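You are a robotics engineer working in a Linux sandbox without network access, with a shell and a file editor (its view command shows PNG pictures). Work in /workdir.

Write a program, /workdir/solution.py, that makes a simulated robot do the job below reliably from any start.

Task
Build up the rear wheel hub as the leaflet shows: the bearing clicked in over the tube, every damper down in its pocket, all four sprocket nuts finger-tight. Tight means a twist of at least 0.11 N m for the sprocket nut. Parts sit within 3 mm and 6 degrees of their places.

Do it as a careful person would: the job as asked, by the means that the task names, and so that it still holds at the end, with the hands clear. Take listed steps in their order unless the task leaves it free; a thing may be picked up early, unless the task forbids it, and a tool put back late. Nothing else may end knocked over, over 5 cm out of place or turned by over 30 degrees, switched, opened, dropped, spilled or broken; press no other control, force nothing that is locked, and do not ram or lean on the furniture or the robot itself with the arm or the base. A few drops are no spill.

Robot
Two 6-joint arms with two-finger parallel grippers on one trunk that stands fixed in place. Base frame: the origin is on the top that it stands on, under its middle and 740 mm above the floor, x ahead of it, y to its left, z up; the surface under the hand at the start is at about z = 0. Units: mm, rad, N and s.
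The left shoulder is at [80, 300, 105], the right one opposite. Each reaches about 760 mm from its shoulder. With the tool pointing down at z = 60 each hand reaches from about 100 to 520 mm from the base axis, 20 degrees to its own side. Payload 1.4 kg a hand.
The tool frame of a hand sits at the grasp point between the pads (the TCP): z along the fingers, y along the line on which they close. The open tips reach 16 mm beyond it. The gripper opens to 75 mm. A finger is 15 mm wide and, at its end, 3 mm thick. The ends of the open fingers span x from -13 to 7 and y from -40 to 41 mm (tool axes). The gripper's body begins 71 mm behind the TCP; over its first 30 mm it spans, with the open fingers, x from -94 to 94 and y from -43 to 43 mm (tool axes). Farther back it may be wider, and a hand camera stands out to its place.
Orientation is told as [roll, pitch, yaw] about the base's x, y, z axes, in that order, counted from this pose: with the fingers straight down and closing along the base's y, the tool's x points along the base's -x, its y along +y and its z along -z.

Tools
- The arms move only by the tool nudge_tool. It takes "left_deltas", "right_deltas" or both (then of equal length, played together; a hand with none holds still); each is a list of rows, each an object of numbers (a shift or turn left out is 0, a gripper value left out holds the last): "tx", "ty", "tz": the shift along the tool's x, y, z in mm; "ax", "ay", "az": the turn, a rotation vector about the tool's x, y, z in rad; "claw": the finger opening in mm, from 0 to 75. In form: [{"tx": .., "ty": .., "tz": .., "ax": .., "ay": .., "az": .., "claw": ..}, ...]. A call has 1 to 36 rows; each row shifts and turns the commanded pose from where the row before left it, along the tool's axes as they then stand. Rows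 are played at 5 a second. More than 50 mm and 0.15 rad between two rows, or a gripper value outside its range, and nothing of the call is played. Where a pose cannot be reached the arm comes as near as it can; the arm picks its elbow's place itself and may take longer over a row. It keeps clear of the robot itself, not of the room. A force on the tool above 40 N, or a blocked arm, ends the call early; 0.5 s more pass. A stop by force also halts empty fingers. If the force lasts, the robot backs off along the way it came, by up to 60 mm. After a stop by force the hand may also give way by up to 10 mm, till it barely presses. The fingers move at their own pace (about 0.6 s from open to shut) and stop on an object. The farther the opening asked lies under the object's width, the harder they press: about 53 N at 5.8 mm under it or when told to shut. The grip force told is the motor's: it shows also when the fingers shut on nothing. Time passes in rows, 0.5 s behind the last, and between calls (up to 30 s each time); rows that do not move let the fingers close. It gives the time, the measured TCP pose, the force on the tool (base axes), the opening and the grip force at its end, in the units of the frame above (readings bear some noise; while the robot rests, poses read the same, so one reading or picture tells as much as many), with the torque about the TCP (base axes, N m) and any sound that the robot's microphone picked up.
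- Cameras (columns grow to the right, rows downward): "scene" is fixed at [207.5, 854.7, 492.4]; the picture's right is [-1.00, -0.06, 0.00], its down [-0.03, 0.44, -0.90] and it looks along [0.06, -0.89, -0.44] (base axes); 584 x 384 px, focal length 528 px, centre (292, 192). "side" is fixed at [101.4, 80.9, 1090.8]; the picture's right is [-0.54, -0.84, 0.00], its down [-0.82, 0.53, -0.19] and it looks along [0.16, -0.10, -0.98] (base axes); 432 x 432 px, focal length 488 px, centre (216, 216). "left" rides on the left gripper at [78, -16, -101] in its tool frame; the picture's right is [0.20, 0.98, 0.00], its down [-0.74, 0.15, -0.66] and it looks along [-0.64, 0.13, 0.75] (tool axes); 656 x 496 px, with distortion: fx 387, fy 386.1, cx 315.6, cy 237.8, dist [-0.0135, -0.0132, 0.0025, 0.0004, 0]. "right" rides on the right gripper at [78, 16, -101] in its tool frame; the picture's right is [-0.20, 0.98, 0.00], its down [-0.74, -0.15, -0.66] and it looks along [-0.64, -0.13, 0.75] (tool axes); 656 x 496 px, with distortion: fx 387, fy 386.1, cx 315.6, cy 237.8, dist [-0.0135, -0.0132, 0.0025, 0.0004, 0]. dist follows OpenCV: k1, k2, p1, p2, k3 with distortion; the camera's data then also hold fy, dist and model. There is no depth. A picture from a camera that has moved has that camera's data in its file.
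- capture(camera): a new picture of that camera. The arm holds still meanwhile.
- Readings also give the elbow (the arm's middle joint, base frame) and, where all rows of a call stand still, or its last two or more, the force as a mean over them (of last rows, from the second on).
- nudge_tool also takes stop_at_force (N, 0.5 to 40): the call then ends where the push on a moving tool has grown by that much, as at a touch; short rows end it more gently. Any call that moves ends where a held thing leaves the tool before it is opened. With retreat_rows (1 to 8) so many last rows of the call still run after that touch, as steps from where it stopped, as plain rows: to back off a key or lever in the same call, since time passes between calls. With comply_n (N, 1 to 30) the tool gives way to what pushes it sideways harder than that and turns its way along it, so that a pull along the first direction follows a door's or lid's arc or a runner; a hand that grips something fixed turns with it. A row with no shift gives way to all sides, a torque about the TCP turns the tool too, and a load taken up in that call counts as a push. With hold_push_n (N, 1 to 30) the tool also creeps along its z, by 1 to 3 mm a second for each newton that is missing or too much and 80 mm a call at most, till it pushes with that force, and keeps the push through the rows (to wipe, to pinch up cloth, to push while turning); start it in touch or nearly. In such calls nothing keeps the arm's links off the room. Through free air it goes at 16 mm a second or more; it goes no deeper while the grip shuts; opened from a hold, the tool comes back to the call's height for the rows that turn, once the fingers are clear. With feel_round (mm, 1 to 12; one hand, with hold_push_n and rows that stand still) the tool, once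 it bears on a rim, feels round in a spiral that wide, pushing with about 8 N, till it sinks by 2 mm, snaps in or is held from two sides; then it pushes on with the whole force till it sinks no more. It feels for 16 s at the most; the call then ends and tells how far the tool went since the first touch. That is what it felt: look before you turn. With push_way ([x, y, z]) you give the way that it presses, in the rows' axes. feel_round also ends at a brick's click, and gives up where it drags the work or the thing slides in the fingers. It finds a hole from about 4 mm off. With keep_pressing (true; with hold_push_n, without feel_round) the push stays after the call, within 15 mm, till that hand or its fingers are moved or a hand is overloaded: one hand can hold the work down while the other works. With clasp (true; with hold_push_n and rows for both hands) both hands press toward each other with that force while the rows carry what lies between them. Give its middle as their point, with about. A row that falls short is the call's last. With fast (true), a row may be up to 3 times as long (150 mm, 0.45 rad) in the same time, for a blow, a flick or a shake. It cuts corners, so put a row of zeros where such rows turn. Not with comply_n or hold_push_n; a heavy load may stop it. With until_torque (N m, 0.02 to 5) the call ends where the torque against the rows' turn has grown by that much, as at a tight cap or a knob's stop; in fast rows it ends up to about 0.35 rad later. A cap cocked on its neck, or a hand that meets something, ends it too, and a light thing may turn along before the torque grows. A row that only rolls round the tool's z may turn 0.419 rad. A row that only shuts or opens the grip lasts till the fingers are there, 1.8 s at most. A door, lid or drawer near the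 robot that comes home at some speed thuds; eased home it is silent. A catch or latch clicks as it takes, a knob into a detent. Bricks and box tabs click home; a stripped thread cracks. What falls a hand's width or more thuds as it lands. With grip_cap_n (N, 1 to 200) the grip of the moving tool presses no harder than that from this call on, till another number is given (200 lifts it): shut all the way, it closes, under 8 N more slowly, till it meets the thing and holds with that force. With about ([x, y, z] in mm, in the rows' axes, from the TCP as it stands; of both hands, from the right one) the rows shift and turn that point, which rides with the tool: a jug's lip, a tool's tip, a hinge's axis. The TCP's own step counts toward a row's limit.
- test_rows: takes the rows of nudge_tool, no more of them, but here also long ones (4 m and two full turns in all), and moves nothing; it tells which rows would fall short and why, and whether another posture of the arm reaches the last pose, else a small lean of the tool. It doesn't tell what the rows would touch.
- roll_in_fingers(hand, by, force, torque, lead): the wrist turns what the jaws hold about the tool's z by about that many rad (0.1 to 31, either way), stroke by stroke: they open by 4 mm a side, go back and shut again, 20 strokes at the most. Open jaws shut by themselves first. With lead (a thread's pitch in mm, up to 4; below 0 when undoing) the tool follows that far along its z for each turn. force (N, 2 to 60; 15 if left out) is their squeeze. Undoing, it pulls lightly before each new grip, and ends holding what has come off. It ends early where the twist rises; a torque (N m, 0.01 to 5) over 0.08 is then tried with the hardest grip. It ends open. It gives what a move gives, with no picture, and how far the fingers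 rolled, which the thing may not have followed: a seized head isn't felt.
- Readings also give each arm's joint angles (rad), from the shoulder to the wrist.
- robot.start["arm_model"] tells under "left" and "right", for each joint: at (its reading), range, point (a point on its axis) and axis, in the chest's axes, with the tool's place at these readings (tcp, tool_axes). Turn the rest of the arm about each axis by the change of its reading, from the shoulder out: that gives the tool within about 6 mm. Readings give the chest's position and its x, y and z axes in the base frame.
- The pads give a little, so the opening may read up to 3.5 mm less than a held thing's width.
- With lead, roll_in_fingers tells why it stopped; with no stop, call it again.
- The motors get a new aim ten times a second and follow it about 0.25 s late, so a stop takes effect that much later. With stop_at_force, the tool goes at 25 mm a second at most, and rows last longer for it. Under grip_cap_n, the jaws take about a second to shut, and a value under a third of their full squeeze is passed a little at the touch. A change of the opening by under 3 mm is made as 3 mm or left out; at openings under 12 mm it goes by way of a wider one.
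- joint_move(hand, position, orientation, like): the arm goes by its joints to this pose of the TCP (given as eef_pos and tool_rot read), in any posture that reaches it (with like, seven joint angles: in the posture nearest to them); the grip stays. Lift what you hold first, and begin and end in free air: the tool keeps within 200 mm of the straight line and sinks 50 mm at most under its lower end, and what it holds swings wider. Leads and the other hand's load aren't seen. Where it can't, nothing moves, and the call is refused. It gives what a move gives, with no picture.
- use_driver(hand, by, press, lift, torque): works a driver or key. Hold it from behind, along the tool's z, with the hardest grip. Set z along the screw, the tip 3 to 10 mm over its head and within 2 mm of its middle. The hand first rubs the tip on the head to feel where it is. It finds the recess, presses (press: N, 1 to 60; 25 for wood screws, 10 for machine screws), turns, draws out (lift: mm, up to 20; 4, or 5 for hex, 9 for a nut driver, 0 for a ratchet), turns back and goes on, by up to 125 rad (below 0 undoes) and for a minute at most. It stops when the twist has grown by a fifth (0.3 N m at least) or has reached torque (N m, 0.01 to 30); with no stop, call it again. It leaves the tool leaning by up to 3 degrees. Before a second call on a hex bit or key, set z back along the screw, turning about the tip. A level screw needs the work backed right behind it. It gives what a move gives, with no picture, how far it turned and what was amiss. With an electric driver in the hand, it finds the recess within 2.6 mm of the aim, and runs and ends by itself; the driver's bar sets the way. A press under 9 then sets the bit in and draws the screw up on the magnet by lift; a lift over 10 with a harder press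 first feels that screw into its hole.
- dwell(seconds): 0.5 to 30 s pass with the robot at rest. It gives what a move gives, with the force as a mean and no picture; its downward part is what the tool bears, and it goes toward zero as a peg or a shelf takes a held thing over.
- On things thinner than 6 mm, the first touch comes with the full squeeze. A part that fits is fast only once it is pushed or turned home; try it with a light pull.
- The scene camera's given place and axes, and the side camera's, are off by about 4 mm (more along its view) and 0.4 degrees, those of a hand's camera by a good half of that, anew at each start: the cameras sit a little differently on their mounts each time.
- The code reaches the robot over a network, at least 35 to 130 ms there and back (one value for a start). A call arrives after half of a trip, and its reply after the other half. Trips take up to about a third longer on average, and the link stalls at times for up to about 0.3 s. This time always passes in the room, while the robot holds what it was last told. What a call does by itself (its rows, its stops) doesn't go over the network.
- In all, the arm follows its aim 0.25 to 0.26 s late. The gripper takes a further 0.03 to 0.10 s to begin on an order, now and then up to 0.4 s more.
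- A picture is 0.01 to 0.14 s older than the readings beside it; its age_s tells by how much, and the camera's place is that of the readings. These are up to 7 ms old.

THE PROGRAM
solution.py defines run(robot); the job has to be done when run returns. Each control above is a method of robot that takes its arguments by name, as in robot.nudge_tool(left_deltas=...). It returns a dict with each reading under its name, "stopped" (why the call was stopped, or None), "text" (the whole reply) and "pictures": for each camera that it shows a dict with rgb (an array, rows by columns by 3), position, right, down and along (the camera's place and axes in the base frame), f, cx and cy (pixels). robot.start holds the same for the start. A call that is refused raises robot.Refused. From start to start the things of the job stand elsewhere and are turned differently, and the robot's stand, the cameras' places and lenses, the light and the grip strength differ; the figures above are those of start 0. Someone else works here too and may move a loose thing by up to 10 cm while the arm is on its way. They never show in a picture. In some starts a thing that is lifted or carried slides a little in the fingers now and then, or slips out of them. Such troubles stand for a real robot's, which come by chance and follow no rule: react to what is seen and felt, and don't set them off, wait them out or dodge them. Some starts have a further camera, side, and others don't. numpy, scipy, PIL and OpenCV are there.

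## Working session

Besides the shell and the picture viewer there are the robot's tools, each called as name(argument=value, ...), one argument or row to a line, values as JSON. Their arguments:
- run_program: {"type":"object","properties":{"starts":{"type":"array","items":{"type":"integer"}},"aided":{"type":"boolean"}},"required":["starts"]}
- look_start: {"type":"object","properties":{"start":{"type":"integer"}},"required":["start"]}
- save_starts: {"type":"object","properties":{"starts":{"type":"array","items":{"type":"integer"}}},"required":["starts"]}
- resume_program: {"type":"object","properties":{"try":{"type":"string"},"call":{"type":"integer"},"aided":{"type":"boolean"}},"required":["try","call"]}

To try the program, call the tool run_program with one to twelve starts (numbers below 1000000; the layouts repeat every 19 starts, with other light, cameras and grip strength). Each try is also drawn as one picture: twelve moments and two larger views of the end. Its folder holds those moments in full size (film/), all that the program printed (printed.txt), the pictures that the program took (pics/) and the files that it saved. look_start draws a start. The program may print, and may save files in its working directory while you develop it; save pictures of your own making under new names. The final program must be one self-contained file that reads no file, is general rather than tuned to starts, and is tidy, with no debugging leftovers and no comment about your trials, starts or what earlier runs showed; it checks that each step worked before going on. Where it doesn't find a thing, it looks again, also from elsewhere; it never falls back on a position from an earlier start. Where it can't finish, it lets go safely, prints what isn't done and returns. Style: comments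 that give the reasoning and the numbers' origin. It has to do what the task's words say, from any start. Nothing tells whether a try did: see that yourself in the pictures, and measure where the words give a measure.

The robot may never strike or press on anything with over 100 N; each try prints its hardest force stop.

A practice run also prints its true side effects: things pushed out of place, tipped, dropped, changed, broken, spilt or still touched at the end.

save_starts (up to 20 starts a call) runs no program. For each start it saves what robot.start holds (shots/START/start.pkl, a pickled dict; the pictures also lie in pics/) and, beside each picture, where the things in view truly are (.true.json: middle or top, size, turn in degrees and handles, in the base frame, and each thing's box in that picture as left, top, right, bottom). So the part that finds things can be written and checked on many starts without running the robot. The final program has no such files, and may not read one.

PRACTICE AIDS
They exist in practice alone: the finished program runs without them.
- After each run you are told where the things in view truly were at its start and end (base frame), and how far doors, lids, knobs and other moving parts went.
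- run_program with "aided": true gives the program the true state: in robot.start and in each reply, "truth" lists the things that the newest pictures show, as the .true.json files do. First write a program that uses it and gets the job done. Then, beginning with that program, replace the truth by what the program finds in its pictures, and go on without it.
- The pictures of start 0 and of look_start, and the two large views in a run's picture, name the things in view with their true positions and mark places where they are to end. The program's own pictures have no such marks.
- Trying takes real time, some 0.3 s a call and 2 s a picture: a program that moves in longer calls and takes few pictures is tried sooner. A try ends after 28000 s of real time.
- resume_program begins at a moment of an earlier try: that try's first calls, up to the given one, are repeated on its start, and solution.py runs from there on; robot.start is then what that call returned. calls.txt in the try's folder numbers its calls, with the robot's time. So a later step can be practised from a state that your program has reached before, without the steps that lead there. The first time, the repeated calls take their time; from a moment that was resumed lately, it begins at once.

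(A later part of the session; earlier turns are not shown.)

```bash
cd /workdir && cat src/10_frames.py src/20_vision.py
```

```text
import cv2
import numpy as np
from scipy.spatial import ConvexHull
from scipy.spatial.transform import Rotation

X, Y, Z = np.eye(3)
DEG = np.pi / 180


# ---------------------------------------------------------------- poses
# A pose is a 4 x 4 matrix in mm. All of these also take stacks of them.

def shift(x=0.0, y=0.0, z=0.0):
    x, y, z = np.broadcast_arrays(x, y, z)
    pose = np.zeros(x.shape + (4, 4)) + np.eye(4)
    pose[..., :3, 3] = np.stack([x, y, z], -1)
    return pose


def turn(axis, angle=1.0):
    """The turn by the rotation vector axis * angle."""
    vector = np.asarray(axis, float) * np.asarray(angle, float)[..., None]
    pose = np.zeros(vector.shape[:-1] + (4, 4)) + np.eye(4)
    pose[..., :3, :3] = Rotation.from_rotvec(vector.reshape(-1, 3)).as_matrix().reshape(vector.shape + (3,))
    return pose


def inverse(pose):
    back = np.zeros_like(pose) + np.eye(4)
    back[..., :3, :3] = np.swapaxes(pose[..., :3, :3], -1, -2)
    back[..., :3, 3] = -np.einsum("...ij,...i->...j", pose[..., :3, :3], pose[..., :3, 3])
    return back


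def apply(pose, points):
    points = np.asarray(points, float)
    if pose.ndim == 2:
        return points @ pose[:3, :3].T + pose[:3, 3]
    return points @ np.swapaxes(pose[..., :3, :3], -1, -2) + pose[..., None, :3, 3]


def place(pose):
    return pose[..., :3, 3]


def rotvec(pose):
    matrices = pose[..., :3, :3]
    return Rotation.from_matrix(matrices.reshape(-1, 3, 3)).as_rotvec().reshape(matrices.shape[:-1])


def moved(pose, step):
    """The pose turned about its own origin by step[:3] and shifted by step[3:], both in world axes."""
    result = turn(step[:3]) @ pose
    result[:3, 3] = place(pose) + step[3:]
    return result


def difference(pose, other):
    """The step that moves other to pose."""
    return np.concatenate([rotvec(pose @ inverse(other)), place(pose) - place(other)], -1)


def unit(vectors):
    return vectors / (np.linalg.norm(vectors, axis=-1, keepdims=True) + 1e-12)


def tilt_of(pose):
    return np.arccos(np.clip(pose[..., 2, 2], -1, 1))


def yaw_of(pose):
    return np.arctan2(pose[..., 1, 0] - pose[..., 0, 1], pose[..., 0, 0] + pose[..., 1, 1])


def wrap(angle, period=2 * np.pi):
    return (angle + period / 2) % period - period / 2


# ---------------------------------------------------------------- kinematics
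# Lengths and limits are those of robot.start["arm_model"]. Six angles serve both arms:
# base yaw, shoulder, elbow, wrist pitch, wrist sway (0 = straight) and roll.

UPPER_ARM, FOREARM, FOREARM_BEND, WRIST_LINK = 264.0, 252.24, 0.2402, 74.1
SHOULDER_OUT, WRIST_TO_TCP = 20.0, np.array([44.0, 0.0, 166.2])
LOWER = np.array([-2.58, -1.535, 0.42, -1.535, -1.535, -2.059])  # the elbow is kept from stretching out
UPPER = np.array([2.58, 2.059, 3.054, 1.535, 1.535, 2.059])
TOOL_DOWN = np.diag([-1.0, 1.0, -1.0, 1.0])


def arm_base(side):
    return np.array([60.0, 300.0 * side, 105.0])


def arm_points(side, q):
    """The shoulder, the elbow, the wrist's pitch joint and the wrist's middle."""
    upper, fore, wrist = q[..., 1], q[..., 1] + q[..., 2] - FOREARM_BEND, q[..., 1:4].sum(-1)
    angles = np.stack([0 * upper + np.pi / 2, upper, fore, wrist], -1)
    lengths = np.array([SHOULDER_OUT, UPPER_ARM, FOREARM, WRIST_LINK])
    out, up = np.cumsum(lengths * np.sin(angles), -1), np.cumsum(lengths * np.cos(angles), -1)
    return arm_base(side) + np.stack([out * np.cos(q[..., :1]), out * np.sin(q[..., :1]), up], -1)


def forward(side, q):
    pose = turn(Z, q[..., 0]) @ turn(Y, q[..., 1:4].sum(-1) - np.pi) @ turn(X, q[..., 4]) @ turn(Z, q[..., 5])
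    pose = pose @ TOOL_DOWN
    pose[..., :3, 3] = arm_points(side, q)[..., 3, :] + pose[..., :3, :3] @ WRIST_TO_TCP
    return pose


def backward(side, pose):
    """The joint angles for a tool pose. Out of reach the elbow comes out stretched, which LOWER rules out."""
    wrist = place(pose) - pose[..., :3, :3] @ WRIST_TO_TCP - arm_base(side)
    yaw = np.arctan2(wrist[..., 1], wrist[..., 0])
    rest = turn(Z, -yaw) @ pose @ TOOL_DOWN
    sway = -np.arcsin(np.clip(rest[..., 1, 2], -1, 1))
    pitch = np.arctan2(rest[..., 0, 2], rest[..., 2, 2]) + np.pi
    roll = np.arctan2(rest[..., 1, 0], rest[..., 1, 1])
    out = np.hypot(wrist[..., 0], wrist[..., 1]) - SHOULDER_OUT - WRIST_LINK * np.sin(pitch)
    up = wrist[..., 2] - WRIST_LINK * np.cos(pitch)
    bend = np.arccos(np.clip((out ** 2 + up ** 2 - UPPER_ARM ** 2 - FOREARM ** 2) / (2 * UPPER_ARM * FOREARM), -1, 1))
    shoulder = np.arctan2(out, up) - np.arctan2(FOREARM * np.sin(bend), UPPER_ARM + FOREARM * np.cos(bend))
    elbow = bend + FOREARM_BEND
    return np.stack([yaw, shoulder, elbow, pitch - shoulder - elbow, sway, roll], -1)


def joint_room(q):
    """How far the nearest joint is from its limit, in rad; below zero the pose can't be reached."""
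    return np.minimum(q - LOWER, UPPER - q).min(-1)


# ---------------------------------------------------------------- solids and edges

class Solid:
    """A convex solid, held as the planes of its corners' hull."""

    def __init__(self, corners):
        self.corners = np.asarray(corners, float)
        planes = np.unique(ConvexHull(self.corners).equations.round(4), axis=0)
        self.normals, self.offsets = planes[:, :3], planes[:, 3]
        self.middle = (self.corners.min(0) + self.corners.max(0)) / 2
        self.radius = np.linalg.norm(self.corners - self.middle, axis=1).max()

    def distance(self, points):
        """Signed, and too small rather than too large near the solid's edges."""
        return (points @ self.normals.T + self.offsets).max(-1)

    def crossed(self, eye, points, grown=0.0, beyond=False):
        """Whether the sight line to each point (or on beyond it) passes through the solid."""
        start = self.normals @ eye + self.offsets - grown
        rate = (points - eye) @ self.normals.T
        along = -start / np.where(np.abs(rate) < 1e-9, 1e-9, rate)
        enters = np.where(rate < 0, along, 0).max(-1)
        leaves = np.where(rate >= 0, along, np.inf).min(-1)
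        return enters < (leaves if beyond else np.minimum(leaves, 1))


class Plate:
    """A round plate with round holes (x, y, radius), for telling what it hides."""

    def __init__(self, radius, thickness, holes):
        self.radius, self.thickness, self.holes = radius, thickness, np.array(holes)

    def crossed(self, eye, points, grown=0.0, beyond=False):
        rays = points - eye
        along = np.stack([(z - eye[2]) / np.minimum(rays[..., 2], -1e-6) for z in (0, self.thickness)])
        at = eye[:2] + along[..., None] * rays[..., :2]
        through = (np.linalg.norm(at[..., None, :] - self.holes[:, :2], axis=-1) < self.holes[:, 2] - grown).all(0).any(-1)
        return (np.linalg.norm(at, axis=-1) < self.radius + grown).any(0) & ~through & (beyond | (along[0] < 1.01))


def covers(solids, eye, points, grown=0.0, beyond=False):
    hit = np.zeros(points.shape[:-1], bool)
    for solid in solids:
        hit |= solid.crossed(eye, points, grown, beyond)
    return hit


def ring_points(radius, z, count, phase=0.0):
    angles = phase + np.arange(count) * 2 * np.pi / count
    return np.stack([radius * np.cos(angles), radius * np.sin(angles), np.full(count, float(z))], 1)


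def drum(radius, bottom, top, sides=20, centre=(0, 0)):
    return Solid(np.vstack([ring_points(radius, bottom, sides), ring_points(radius, top, sides)]) + [*centre[:2], 0])


def block(low, high):
    return Solid([[x, y, z] for x in (low[0], high[0]) for y in (low[1], high[1]) for z in (low[2], high[2])])


# An edge is an array of samples: point (3), tangent (3), and the way to its brighter side (3, or zeros).

def circle(radius, z, count, brighter=0, centre=(0, 0)):
    """brighter: +1 if the outside is brighter, -1 if the inside is."""
    out = ring_points(1.0, 0, count, np.pi / count)
    return np.hstack([radius * out + [*centre[:2], z], np.cross(Z, out), brighter * out])


def line(start, end, count, brighter=(0, 0, 0)):
    start, end = np.asarray(start, float), np.asarray(end, float)
    points = start + (end - start) * ((np.arange(count) + 0.5) / count)[:, None]
    return np.hstack([points, np.tile([*unit(end - start), *brighter], (count, 1))])


def outline(corners, spacing, closed=True):
    ends = list(corners[1:]) + ([corners[0]] if closed else [])
    return np.vstack([line(a, b, max(1, round(np.linalg.norm(np.subtract(b, a)) / spacing)))
                      for a, b in zip(corners, ends)])


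def carried(pose, edges):
    return np.hstack([apply(pose, edges[:, :3]), edges[:, 3:6] @ pose[:3, :3].T, edges[:, 6:] @ pose[:3, :3].T])


def fourfold(edges, phase=0.0):
    return np.vstack([carried(turn(Z, phase + k * np.pi / 2), edges) for k in range(4)])


class Shape:
    """What a thing looks like, in its own frame: its edges, and the solids that hide some of them.

    flank: radius, bottom and top of a round side, whose outline depends on the eye.
    dark:  the thing is black, so that only its outline shows, and that as a step up in brightness.
    inner: edges of a dark thing that show none the less.
    """

    def __init__(self, edges, solids=(), flank=None, dark=False, inner=()):
        self.edges, self.solids, self.flank, self.dark = np.vstack(edges), list(solids), flank, dark
        self.inner = np.vstack(inner) if len(inner) else np.zeros((0, 9))
        self.round = np.abs((self.edges[:, :2] * self.edges[:, 3:5]).sum(1)).max() < 1e-6

    def seen_from(self, eye):
        edges = self.edges
        if self.flank and np.hypot(*eye[:2]) > 1.5 * self.flank[0]:
            radius, bottom, top = self.flank
            bearing, half = np.arctan2(eye[1], eye[0]), np.arccos(radius / np.hypot(*eye[:2]))
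            feet = [radius * np.array([np.cos(a), np.sin(a)]) for a in (bearing - half, bearing + half)]
            count = int((top - bottom) / 2 * np.hypot(*eye[:2]) / np.linalg.norm(eye)) + 1
            edges = np.vstack([edges] + [line([*foot, bottom], [*foot, top], count) for foot in feet])
        if self.dark:
            across = unit(np.cross(edges[:, 3:6], edges[:, :3] - eye))
            left, right = (covers(self.solids, eye, edges[:, :3] + way * across, beyond=True) for way in (0.35, -0.35))
            edges = np.hstack([edges[:, :6], across * np.where(left, -1, 1)[:, None]])[left != right]
            return np.vstack([edges, self.inner[~covers(self.solids, eye, self.inner[:, :3], -0.15)]])
        return edges[~covers(self.solids, eye, edges[:, :3], -0.15)]


# ---------------------------------------------------------------- pictures

def camera_pose(picture):
    pose = shift(*picture["position"])
    pose[:3, :3] = Rotation.from_matrix(np.array([picture[k] for k in ("right", "down", "along")]).T).as_matrix()
    return pose


class View:
    """A picture, the pose of its camera, and what is known to stand in the way: (solids, pose) pairs."""

    def __init__(self, picture, pose, screens=()):
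        self.rgb, self.pose, self.screens = picture["rgb"], pose, list(screens)
        self.focal = np.array([picture["f"], picture.get("fy", picture["f"])])
        self.centre = np.array([picture["cx"], picture["cy"]])
        self.distortion = np.array(picture.get("dist", np.zeros(5)), float)
        # The square root evens out the contrast of edges in light and in shade.
        self.tone = cv2.GaussianBlur(np.sqrt(self.rgb.astype(np.float32) / 255 + 0.01), (0, 0), 0.8)
        self.slopes = [cv2.Sobel(self.tone, -1, *order) / 8 for order in ((1, 0), (0, 1))]
        self.faint = max(0.006, 2.5 * float(np.median(np.linalg.norm(self.slopes[0][::4, ::4], axis=2))))

    def pixels(self, points):
        local = apply(inverse(self.pose), points)
        x, y = np.moveaxis(np.clip(local[..., :2] / np.maximum(local[..., 2:], 1), -1.6, 1.6), -1, 0)
        k1, k2, p1, p2, k3 = self.distortion
        r2 = x * x + y * y
        radial = 1 + r2 * (k1 + r2 * (k2 + r2 * k3))
        bent = [x * radial + 2 * p1 * x * y + p2 * (r2 + 2 * x * x), y * radial + p1 * (r2 + 2 * y * y) + 2 * p2 * x * y]
        return np.stack(bent, -1) * self.focal + self.centre

    def rays(self, pixels):
        matrix = np.array([[self.focal[0], 0, self.centre[0]], [0, self.focal[1], self.centre[1]], [0, 0, 1]])
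        flat = cv2.undistortPoints(np.asarray(pixels, float).reshape(-1, 1, 2), matrix, self.distortion)[:, 0]
        return np.c_[flat, np.ones(len(flat))] @ self.pose[:3, :3].T

    def on_level(self, pixels, z):
        rays = self.rays(pixels)
        return place(self.pose) + rays * ((z - self.pose[2, 3]) / np.minimum(rays[:, 2], -1e-3))[:, None]

    def framed(self, pixels):
        # The gripper's body fills the picture's lowest fifth.
        height, width = self.rgb.shape[:2]
        return (pixels > 3).all(-1) & (pixels[..., 0] < width - 4) & (pixels[..., 1] < 0.77 * height)

    def shows(self, points, grown=0.8, beyond=False):
        eye = place(self.pose)
        clear = self.framed(self.pixels(points)) & ((points - eye) @ self.pose[:3, 2] > 30)
        for solids, pose in self.screens:
            back = inverse(pose)
            clear &= ~covers(solids, apply(back, eye), apply(back, points), grown, beyond)
        return clear

    def sample(self, image, pixels):
        rows = pixels.reshape(-1, pixels.shape[-2], 2).astype(np.float32)
        return cv2.remap(image, rows, None, cv2.INTER_LINEAR).reshape(*pixels.shape[:-1], -1)

    def edges_of(self, shape, pose):
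        """The shape's edge samples that this view should show, in the shape's frame."""
        edges = shape.seen_from(apply(inverse(pose), place(self.pose)))
        return edges[self.shows(apply(pose, edges[:, :3]))]

    def trace(self, edges):
        """Pixels, normals and polarity (1: brighter along the normal, 0: not known) of edge samples."""
        pixels = self.pixels(edges[:, :3])
        normals = unit(self.pixels(edges[:, :3] + 0.1 * edges[:, 3:6]) - pixels)[:, ::-1] * [-1, 1]
        side = ((self.pixels(edges[:, :3] + 0.1 * edges[:, 6:]) - pixels) * normals).sum(1)
        return pixels, normals * np.where(side < 0, -1, 1)[:, None], np.abs(side) > 1e-6

    def contrast(self, pixels, normals, polar):
        """The slope of the picture across each edge sample at several pixels: (samples, pixels)."""
        slope = sum(self.sample(self.slopes[k], pixels) * normals[:, None, k:k + 1] for k in (0, 1))
        return np.linalg.norm(slope, axis=2) * (~polar[:, None] | (slope.sum(2) > 0))

    def match(self, edges, reach):
        """Seeks each sample's edge along its normal: (found pixels, normals, whether found)."""
        pixels, normals, polar = self.trace(edges)
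        steps = np.arange(-reach - 1, reach + 1.01, 0.5)
        slope = self.contrast(pixels[:, None] + normals[:, None] * steps[:, None], normals, polar)
        peaks = (slope[:, 1:-1] >= slope[:, :-2]) & (slope[:, 1:-1] > slope[:, 2:])
        merit = np.sqrt(slope[:, 1:-1]) * peaks * np.exp(-(steps[1:-1] / reach) ** 2)
        best, rows = merit.argmax(1) + 1, np.arange(len(edges))
        before, top, after = (slope[rows, best + k] for k in (-1, 0, 1))
        offset = steps[best] + 0.25 * (before - after) / np.minimum(before - 2 * top + after, -1e-9)
        return pixels + normals * offset[:, None], normals, (merit.max(1) > 0) & (top > self.faint)

    def slide(self, edges, reach, stride=1.0):
        """Slides the edges' picture over the view: (best mean contrast from 0 to 1, its shift in pixels)."""
        pixels, normals, polar = self.trace(edges)
        steps = np.arange(-reach, reach + 0.01, stride)
        shifts = np.stack(np.meshgrid(steps, steps), -1).reshape(-1, 2)
        slope = self.contrast(pixels[:, None] + shifts, normals, polar)
        merit = (slope / (slope + 3 * self.faint)).mean(0)
        return merit.max(), shifts[merit.argmax()]


class Fit:
    """A shape's pose refined until its edges lie on those of one or more views.

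    spread: how far the pose may lie from expected, as a 6 x 6 covariance or as six deviations
    (turns about, then shifts along the world's axes). reaches: the search width of each round, in pixels.
    Afterwards share is the part of the expected edge samples that were found within a pixel.
    """

    def __init__(self, shape, pose, views, spread, reaches=(5, 3, 2, 2), expected=None):
        spread = np.asarray(spread, float)
        prior = np.linalg.inv(spread) if spread.ndim == 2 else np.diag(spread ** -2.0)
        expected = pose if expected is None else expected
        self.shape, self.pose, self.share, self.count, self.information = shape, pose, 0.0, 0, np.zeros((6, 6))
        for reach in reaches:
            matches, wanted = [], 0
            for view in views:
                edges = view.edges_of(shape, self.pose)
                wanted += len(edges)
                if len(edges):
                    pixels, normals, found = view.match(carried(self.pose, edges), reach)
                    matches.append((view, edges[found, :3], pixels[found], normals[found]))
            if sum(len(match[1]) for match in matches) < 6:
                self.share, self.count = 0.0, 0
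                return
            for _ in range(3):
                errors, rates = map(np.concatenate, zip(*(self.linearised(*match) for match in matches)))
                # Cauchy weights. Neighbouring samples err alike, so each counts as good to 1 px only.
                weights = 1 / (1 + (errors / max(0.5, reach / 4)) ** 2)
                self.information = rates.T @ (rates * weights[:, None])
                pull = rates.T @ (weights * errors) + prior @ difference(self.pose, expected)
                self.pose = moved(self.pose, -np.linalg.solve(self.information + prior, pull))
            if shape.round:
                self.pose = self.pose @ turn(Z, -yaw_of(inverse(expected) @ self.pose))
            self.count = float(np.exp(-errors ** 2).sum())
            self.share = self.count / wanted

    def linearised(self, view, points, pixels, normals):
        points = apply(self.pose, points)
        local = apply(inverse(view.pose), points)
        gain = normals * view.focal / local[:, 2:]
        rate = np.c_[gain, -(gain * local[:, :2]).sum(1) / local[:, 2]] @ view.pose[:3, :3].T
        return ((view.pixels(points) - pixels) * normals).sum(1), np.c_[np.cross(points - place(self.pose), rate), rate]


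def slid(shape, pose, view, reach, stride=1.0, level=True):
    """The pose shifted to where the shape's edges suit the view best: (merit, pose).

    It is shifted along its own level, or else square to the line of sight.
    """
    edges = carried(pose, view.edges_of(shape, pose))
    if len(edges) < 8:
        return 0.0, pose
    merit, by = view.slide(edges, reach, stride)
    middle, eye = edges[:, :3].mean(0), place(view.pose)
    pixel = view.pixels(middle) + by
    there = view.on_level(pixel, middle[2])[0] if level else eye + unit(view.rays(pixel)[0]) * np.linalg.norm(middle - eye)
    return merit, shift(*(there - middle)) @ pose
```

```bash
cd /workdir && cat src/30_things.py src/40_arm.py
```

```text
# ---------------------------------------------------------------- the hand's form
# In the tool frame, measured in pictures of the fingers. Each finger is a fin: its front edge (on the
# camera's side) is straight, its back slants away toward -x.

TIP = 16.0
OPEN = 75.0
FINGER_FRONT = 7.0
FINGER_Z = np.array([16.0, 11.0, 0.0, -15.0, -30.0, -45.0, -55.0, -62.0])
FINGER_BACK = np.array([-6.0, -9.8, -18.8, -29.3, -40.2, -62.0, -88.0, -94.0])
FINGER_THICK = np.array([2.7, 3.2, 5.1, 8.8, 15.0, 21.4, 26.0, 28.0])


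def finger_slice(z, spacing=1e3):
    """Points on the inner and outer face of the +y finger, shut."""
    back, thick = (np.interp(-z, -FINGER_Z, values) for values in (FINGER_BACK, FINGER_THICK))
    xs = np.linspace(back, FINGER_FRONT, int((FINGER_FRONT - back) / spacing) + 2)
    return [[x, y, z] for x in xs for y in (0, thick)]


def both_fingers(points, opening):
    points = np.add(points, [0, opening / 2, 0])
    return [points, points * [1, -1, 1]]


def finger_solids(opening):
    pieces = [sum((finger_slice(z) for z in levels), []) for levels in (FINGER_Z[:3], FINGER_Z[2:5], FINGER_Z[4:])]
    return [Solid(points) for piece in pieces for points in both_fingers(piece, opening)]


FINGER_POINTS = sum((finger_slice(z, 5 + (TIP - z) / 5) for z in (16, 12, 7, 1, -6, -15, -25, -36, -47, -60)), [])


def hand_points(side, opening):
    """Points on the fingers, the gripper's body and the camera, for telling how near they come to things."""
    body = [[x, y, z] for x in np.linspace(-94, 5, 4) for y in (-43, 0, 43) for z in (-66, -101)]
    camera = [[x, y - 16 * side, z] for x, z in ((62, -108), (86, -86), (106, -110), (84, -132)) for y in (-19, 19)]
    return np.vstack(both_fingers(FINGER_POINTS, opening) + [body, camera, [[40, 0, -112]]])


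def finger_shape():
    """The outline of the open fingers as their own camera sees it."""
    edges = []
    for way in (-1, 1):
        back = [[x, way * OPEN / 2, z] for x, z in ((-10.7, 9.8), (-19.75, -1.2), (-30.1, -16.2), (-41.05, -31.2))]
        front = [[6.55, way * (OPEN / 2 + y), z]
                 for y, z in ((2.96, 10.8), (4.76, 0.8), (6.84, -11.2), (13.81, -28.2), (21.41, -46.2))]
        edges += [line(a, b, 8, (-1, 0, 1)) for a, b in zip(back, back[1:])]
        edges += [line(a, b, 8, (0, way, 0)) for a, b in zip(front, front[1:])]
        edges.append(line([5.5, way * (OPEN / 2 + 0.6), TIP], [5.5, way * (OPEN / 2 + 1.4), TIP], 4, Z))
    return Shape(edges)


# ---------------------------------------------------------------- the things
# Sizes in mm, measured in hand camera pictures. Each origin lies in the middle of the underside, but a
# damper's lies on the hub's axis, with its pocket along x.

BOARD_TOP, MAT_TOP = 12.0, 14.0
BOARD_HALF = np.array([135.0, 370.0])
HUB_HEIGHT, BOSS_TOP, SEAT_FLOOR = 70.0, 66.0, 56.3
CARRIER_DISC, CARRIER_BOSS, STUD_TOP, STUD_CIRCLE = 23.15, 35.0, 41.35, 45.0
LEAFLET_HALF, MAT_HALF = 210.0, 85.0
STUDS = ring_points(STUD_CIRCLE, 0, 4, 45 * DEG)


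class Kind:
    """A kind of thing.

    bulk:  the room that it takes.
    folds: how often it looks the same in a full turn about its z (0: it is round).
    screen: what of it hides other things, if not all its bulk.
    """

    def __init__(self, name, shape, bulk, folds=0, screen=None):
        self.name, self.shape, self.bulk, self.folds, self.screen = name, shape, bulk, folds, screen or bulk
        self.points = np.vstack([solid.corners for solid in bulk])
        self.middle = (self.points.min(0) + self.points.max(0)) / 2
        self.height = self.points[:, 2].max()


def board_kind():
    corners = [[x * BOARD_HALF[0], y * BOARD_HALF[1], BOARD_TOP] for x, y in ((1, 1), (-1, 1), (-1, -1), (1, -1))]
    return Kind("board", Shape([outline(corners, 12)]), [block([*-BOARD_HALF, 0], [*BOARD_HALF, BOARD_TOP])], 2)


def hub_kind():
    rib = np.vstack([line([26, y, 68.7], [55, y, 68.7], 7) for y in (-1.6, 1.6)])
    edges = [circle(62.0, HUB_HEIGHT, 64), circle(57.1, HUB_HEIGHT, 64), circle(22.74, BOSS_TOP, 32),
             circle(18.87, BOSS_TOP, 28), circle(9.9, SEAT_FLOOR, 14), fourfold(rib, 45 * DEG)]
    return Kind("hub", Shape(edges), [drum(62, 0, HUB_HEIGHT, 32), drum(73, 0, 50, 32)], 4)


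def carrier_kind():
    studs = [drum(4, CARRIER_DISC, STUD_TOP, 8, at) for at in STUDS]
    boss = drum(23.5, CARRIER_DISC, CARRIER_BOSS)
    edges = [circle(59.3, CARRIER_DISC, 64), circle(23.46, CARRIER_BOSS, 32), circle(17.74, CARRIER_BOSS + 0.2, 32, 1),
             circle(11.4, CARRIER_BOSS + 0.2, 12)] + [circle(2.95, STUD_TOP, 8, centre=at) for at in STUDS]
    bulk = [drum(60, 0, CARRIER_DISC, 32), drum(25, CARRIER_DISC, CARRIER_BOSS)] + studs
    return Kind("carrier", Shape(edges, [boss] + studs), bulk, 4, [drum(60, 17, CARRIER_DISC, 32)] + bulk[1:])


def sprocket_kind():
    holes = [(0, 0, 25.25)] + [(x, y, 11.7) for x, y, _ in ring_points(48.1, 0, 4)] + [(x, y, 4.25) for x, y, _ in STUDS]
    edges = [circle(radius, 6, int(4 + 1.44 * radius), centre=(x, y)) for x, y, radius in holes]
    return Kind("sprocket", Shape(edges), [drum(74.5, 0, 6, 32)], 4, [Plate(74.5, 6, holes)])


def sleeve_solid(radius, chamfer, height):
    levels = ((radius - 0.6 * chamfer, 0), (radius, chamfer), (radius, height - chamfer), (radius - 0.6 * chamfer, height))
    return Solid(np.vstack([ring_points(r, z, 32) for r, z in levels]))


def tube_kind():
    edges = [circle(r, z, count, brighter) for z in (0, 44) for r, count, brighter in ((9.2, 28, 0), (6.15, 22, 1))]
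    return Kind("tube", Shape(edges, [sleeve_solid(9.45, 0.5, 44)], flank=(9.5, 1, 43)), [drum(9.5, 0, 44, 12)])


def collar_kind():
    edges = [circle(r, z, 32) for r, z in ((10.36, 0), (10.85, 0.85), (10.85, 23.15), (10.36, 24))]
    bores = [circle(6.15, z, 20, 1) for z in (0, 24)]
    shape = Shape(edges, [sleeve_solid(10.85, 0.85, 24)], flank=(10.85, 1, 23), dark=True, inner=bores)
    return Kind("collar", shape, [drum(11, 0, 24, 12)])


def bearing_kind():
    rings = ((18.2, 40, 0), (15.34, 36, 0), (9.06, 24, 0), (6.05, 20, 1))
    edges = [circle(r, z, count, brighter) for z in (0, 12) for r, count, brighter in rings]
    return Kind("bearing", Shape(edges, [drum(18.2, 0, 12, 32)]), [drum(18.5, 0, 12, 16)])


def nut_kind():
    top, foot = ring_points(7.37, 12.8, 6), ring_points(7.37, 1.2, 6)
    edges = [outline(list(top), 1.9), circle(4.15, 12.8, 20, 1), circle(4.15, 0, 20, 1), circle(8.5, 1.2, 24), circle(8.5, 0, 24)]
    solids = [Solid(np.vstack([top, foot])), drum(8.5, 0, 1.2, 16)]
    return Kind("nut", Shape(edges + [line(a, b, 4) for a, b in zip(top, foot)], solids), solids, 6)


def damper_kind():
    """Two rubber blocks, chamfered above and below, and a thin web between their undersides."""

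    def level(corners, radius, z):
        inner, end, outer, slot = corners
        arc = np.linspace(np.arctan2(outer[1], outer[0]), np.arctan2(slot[1], slot[0]), 5)
        return np.array([[*inner, z], [*end, z]] + [[radius * np.cos(a), radius * np.sin(a), z] for a in arc])

    wide = ((23.1, 6.0), (20.76, 16.2), (41.5, 37.0), (55.3, 6.0))
    narrow = ((25.0, 7.6), (23.1, 16.6), (41.4, 35.0), (53.6, 7.6))
    levels = np.array([level(narrow, 54.2, 0), level(wide, 55.6, 3.8), level(wide, 55.6, 16.85), level(narrow, 54.2, 20)])
    edges, inner, solids = [], [], []
    for corners in (levels, levels * [1, -1, 1]):
        rims = [[line(a, b, n) for a, b, n in zip(ring, np.roll(ring, -1, 0), (4, 10, 3, 3, 3, 3, 10))] for ring in corners]
        edges += sum(rims, []) + [line(corners[k, i], corners[k + 1, i], n) for i in (0, 1, 2, 6) for k, n in enumerate((2, 5, 2))]
        inner += rims[3]
        solids.append(Solid(corners.reshape(-1, 3)))
    edges += [line([x, -5, z], [x, 5, z], 5) for x in (27.45, 49.4) for z in (0, 2.45)]
    solids.append(block([27.45, -8, 0], [49.4, 8, 2.45]))
    return Kind("damper", Shape(edges, solids, dark=True, inner=inner), solids, 1)


BOARD, HUB, CARRIER, SPROCKET = board_kind(), hub_kind(), carrier_kind(), sprocket_kind()
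TUBE, COLLAR, BEARING, NUT, DAMPER = tube_kind(), collar_kind(), bearing_kind(), nut_kind(), damper_kind()
LEAFLET = Kind("leaflet", None, [Solid([[x, y, z] for x, z in ((0, 0), (193, 265), (193, 0)) for y in (-LEAFLET_HALF, LEAFLET_HALF)])])
# The robot's post and the feet of its arms, with 10 mm to spare: the calibration may shift the frame by that much.
STAND = Kind("stand", None, [drum(60, 0, 75), drum(40, 0, 700, 12)] + [drum(58, 0, 150, 12, (60, y)) for y in (-300, 300)]
             + [block([10, y - 112, 0], [110, y + 112, 8]) for y in (-300, 300)])


class Thing:
    def __init__(self, kind, pose):
        self.kind, self.pose = kind, pose
        self.flat, self.views = True, []  # whether it rests on a level, and the views that show it where it is

    @property
    def middle(self):
        return apply(self.pose, self.kind.middle)
# ---------------------------------------------------------------- the arms
# The readings are some degrees and up to 20 mm off. An arm's errors are modelled as a shift and a turn of
# its base, an offset in each joint, sag under the links' weight, and a shift and a turn of the camera.
# All poses outside this class are true ones, in a frame in which the table is level at z = 0.

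ERROR_SPREAD = np.repeat([0.02, 15.0, 0.05, 0.02, 0.006, 2.5], [3, 3, 6, 3, 3, 3])
ROW_SHIFT, ROW_TURN = 40.0, 0.14  # nudge_tool allows 50 mm and 0.15 rad in a row


class Blocked(Exception):
    """A move ended before its goal."""


def step_pose(step):
    return moved(np.eye(4), step)


def weight_moments(q):
    """What the shoulder, the elbow and the wrist bear, in kg m, from rough guesses of the links' masses."""
    wrist = 0.016 + 0.16 * np.sin(q[..., 1:4].sum(-1))
    elbow = wrist + 0.4 * np.sin(q[..., 1] + q[..., 2] - FOREARM_BEND)
    return np.stack([elbow + 0.74 * np.sin(q[..., 1]), elbow, wrist], -1)


class Arm:
    def __init__(self, robot, name):
        self.robot, self.name, self.side = robot, name, 1 if name == "left" else -1
        self.take(robot.start)
        self.aim, self.trim, self.goal = self.told, np.zeros(6), self.joints
        self.mount = inverse(self.told) @ camera_pose(robot.start["pictures"][name])
        self.fingers = inverse(self.mount)  # the tool's pose in the camera's frame
        self.errors = np.zeros(len(ERROR_SPREAD))
        self.held, self.hold = None, None  # the thing in the fingers, and its pose in the tool's frame

    def take(self, reply):
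        self.reply = reply
        self.told = shift(*reply[self.name + "_eef_pos"])
        self.told[:3, :3] = Rotation.from_euler("xyz", reply[self.name + "_tool_rot"]).as_matrix() @ TOOL_DOWN[:3, :3]
        self.joints = backward(self.side, self.told)
        self.opening = reply[self.name + "_gripper_width"]

    # ---- the model

    def footing(self, errors):
        return shift(*arm_base(self.side)) @ step_pose(errors[:6]) @ shift(*-arm_base(self.side))

    @staticmethod
    def slack(q, errors):
        slack = np.zeros_like(q) + errors[6:12]
        slack[..., 1:4] += errors[12:15] * weight_moments(q)
        return slack

    def camera_at(self, q, errors=None):
        errors = self.errors if errors is None else errors
        return self.footing(errors) @ forward(self.side, q + self.slack(q, errors)) @ step_pose(errors[15:]) @ self.mount

    def tool_at(self, q):
        return self.camera_at(q) @ self.fingers

    def links(self, q):
        return apply(self.footing(self.errors), arm_points(self.side, q + self.slack(q, self.errors)))

    def joints_for(self, tool):
        hand = step_pose(self.errors[15:]) @ self.mount @ self.fingers
        true = q = backward(self.side, inverse(self.footing(self.errors)) @ tool @ inverse(hand))
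        for _ in range(3):
            q = true - self.slack(q, self.errors)
        # A stretched elbow stands for "out of reach", whatever its offset.
        q[..., 2] = np.where(true[..., 2] < LOWER[2] - 0.05, true[..., 2], q[..., 2])
        return q

    @property
    def tool(self):
        return self.tool_at(self.joints)

    @property
    def wanted(self):
        """The tool pose that the last move was meant to end in."""
        return self.tool_at(self.goal)

    # ---- moving

    def rows_to(self, path):
        poses = np.array([self.aim] + [moved(pose, self.trim) for pose in forward(self.side, path)])
        steps = inverse(poses[:-1]) @ poses[1:]
        values = np.c_[place(steps), rotvec(steps)].tolist()
        return [dict(zip(("tx", "ty", "tz", "ax", "ay", "az"), row)) for row in values], poses[1:]

    def filled(self, corners, step=ROW_SHIFT):
        """Joint angles from the present goal through the corners, a row apart."""
        path = [self.goal]
        for corner in corners:
            fine = np.linspace(path[-1], corner, 61)
            moves = difference(forward(self.side, fine[1:]), forward(self.side, fine[:-1]))
            size = np.maximum(np.linalg.norm(moves[:, :3], axis=1) / ROW_TURN, np.linalg.norm(moves[:, 3:], axis=1) / step)
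            along = np.r_[0, np.cumsum(size + 1e-9)]
            marks = np.linspace(0, along[-1], int(along[-1]) + 2)[1:]
            path += list(np.stack([np.interp(marks, along, joint) for joint in fine.T], 1))
        return np.array(path[1:])

    def play(self, path, claws=None, **options):
        """Plays one row for each set of joint angles. claws maps row numbers to openings."""
        rows, poses = self.rows_to(path)
        for number, claw in (claws or {}).items():
            rows[number]["claw"] = float(np.clip(claw, 0, OPEN))
        for first in range(0, len(rows), 36):
            self.take(self.robot.nudge_tool(**{self.name + "_deltas": rows[first:first + 36]}, **options))
            last = min(first + 36, len(rows)) - 1
            self.aim, self.goal = poses[last], path[last]
            if self.reply["stopped"] or "out of reach" in self.reply["text"]:
                self.anchor()
                raise Blocked(self.reply["stopped"] or "the %s hand can't get there" % self.name)

    def anchor(self):
        """After a stop, the robot's command lies about where the tool is."""
        self.aim, self.trim, self.goal = self.told, np.zeros(6), self.joints

    def can_play(self, path):
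        """Asks the robot, which knows its own body better than the room's model does."""
        rows = self.rows_to(path)[0]
        return "every row is in reach" in self.robot.test_rows(**{self.name + "_deltas": rows})["text"]

    def line(self, tool, step=15.0):
        """Joint angles along the straight way from the wanted pose to another."""
        start = self.wanted
        move = difference(tool, start)
        count = int(max(np.linalg.norm(move[:3]) / (0.9 * ROW_TURN), np.linalg.norm(move[3:]) / step)) + 1
        return self.joints_for(np.array([moved(start, move * (k + 1) / count) for k in range(count)]))

    def glide(self, tool, step=15.0, **options):
        self.play(self.line(tool, step), **options)

    def set_claw(self, opening, **options):
        self.play(np.array([self.goal] * 2), {0: opening}, **options)

    def settle(self, within=0.45):
        """Trims the command until the tool is where it is wanted. The joints stick by up to a millimetre."""
        for _ in range(4):
            error = difference(forward(self.side, self.goal), self.told)
            if np.linalg.norm(error[3:5]) < within and abs(error[5]) < 2 * within:
                return
            self.trim = self.trim + 0.7 * error
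            self.play(self.goal[None])

    def look(self):
        picture = self.robot.capture(camera=self.name)["pictures"][self.name]
        self.told = camera_pose(picture) @ inverse(self.mount)
        self.joints = backward(self.side, self.told)
        return HandView(self, picture)


class HandView(View):
    def __init__(self, arm, picture):
        super().__init__(picture, None)
        self.arm, self.joints, self.picture = arm, arm.joints, picture
        self.finger_solids = finger_solids(arm.opening)
        self.behind([])

    def behind(self, things):
        """Brings the camera's pose up to date, and counts the fingers and these things as in the way."""
        self.pose = self.arm.camera_at(self.joints)
        self.tool = self.pose @ self.arm.fingers
        self.screens = [(self.finger_solids, self.tool)] + [(thing.kind.screen, thing.pose) for thing in things]
        return self


class Calibration:
    """Both arms' errors, from sightings of things that stand level at a known height."""

    def __init__(self, arms):
        self.arms, self.sightings = arms, []

    def add(self, view, landmark, fit, blur=1.0):
        # What the model leaves unexplained: about 0.1 degrees and 0.4 mm at the tool, times blur.
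        lever = np.eye(6)
        lever[3:, :3] = np.cross(np.eye(3), place(fit.pose) - place(view.tool)).T
        noise = lever @ np.diag(np.repeat([0.1 * DEG * blur, 0.4 * blur], 3) ** 2) @ lever.T
        weight = np.linalg.solve(np.eye(6) + fit.information @ noise, fit.information)
        root = np.linalg.cholesky((weight + weight.T) / 2 + 1e-8 * np.eye(6)).T
        self.sightings.append((view.arm, view.joints, landmark, inverse(view.pose) @ fit.pose, root))

    def solve(self):
        """Also shifts and turns the landmarks on their levels. Returns each sighting's misfit."""
        arms, joints, marks, seen, roots = zip(*self.sightings)
        joints, seen, roots = np.array(joints), np.array(seen), np.array(roots)
        landmarks, count = list(dict.fromkeys(marks)), len(ERROR_SPREAD)
        which, starts = np.array([landmarks.index(mark) for mark in marks]), np.array([mark.pose for mark in landmarks])
        owned = [np.array([owner is arm for owner in arms]) for arm in self.arms]
        spread = np.r_[ERROR_SPREAD, ERROR_SPREAD, np.tile([50.0, 50.0, 0.5], len(landmarks))]

        def landmark_poses(values):
            x, y, yaw = values[2 * count:].reshape(-1, 3).T
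            return shift(x, y) @ starts @ turn(Z, yaw)

        def misfits(values):
            cameras = np.zeros_like(seen)
            for k, (arm, own) in enumerate(zip(self.arms, owned)):
                if own.any():
                    cameras[own] = arm.camera_at(joints[own], values[k * count:(k + 1) * count])
            return np.einsum("nij,nj->ni", roots, difference(cameras @ seen, landmark_poses(values)[which]))

        values = np.r_[self.arms[0].errors, self.arms[1].errors, np.zeros(3 * len(landmarks))]
        for _ in range(6):
            errors = misfits(values)
            rates = np.stack([(misfits(values + 1e-3 * step) - errors) / 1e-3 for step in np.diag(spread)], -1)
            # Cauchy weights, so that a false sighting or a thing that was moved does no harm.
            sizes = (errors ** 2).sum(1)
            weights = 1 / np.sqrt(1 + sizes / max(12.0, np.median(sizes)))
            rates, errors = (rates * weights[:, None, None]).reshape(-1, len(values)), (errors * weights[:, None]).ravel()
            values -= spread * np.linalg.solve(rates.T @ rates + np.eye(len(values)), rates.T @ errors + values / spread)
        for k, arm in enumerate(self.arms):
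            arm.errors = values[k * count:(k + 1) * count]
        for landmark, pose in zip(landmarks, landmark_poses(values)):
            landmark.pose = pose
        return np.linalg.norm(misfits(values), axis=1)
```

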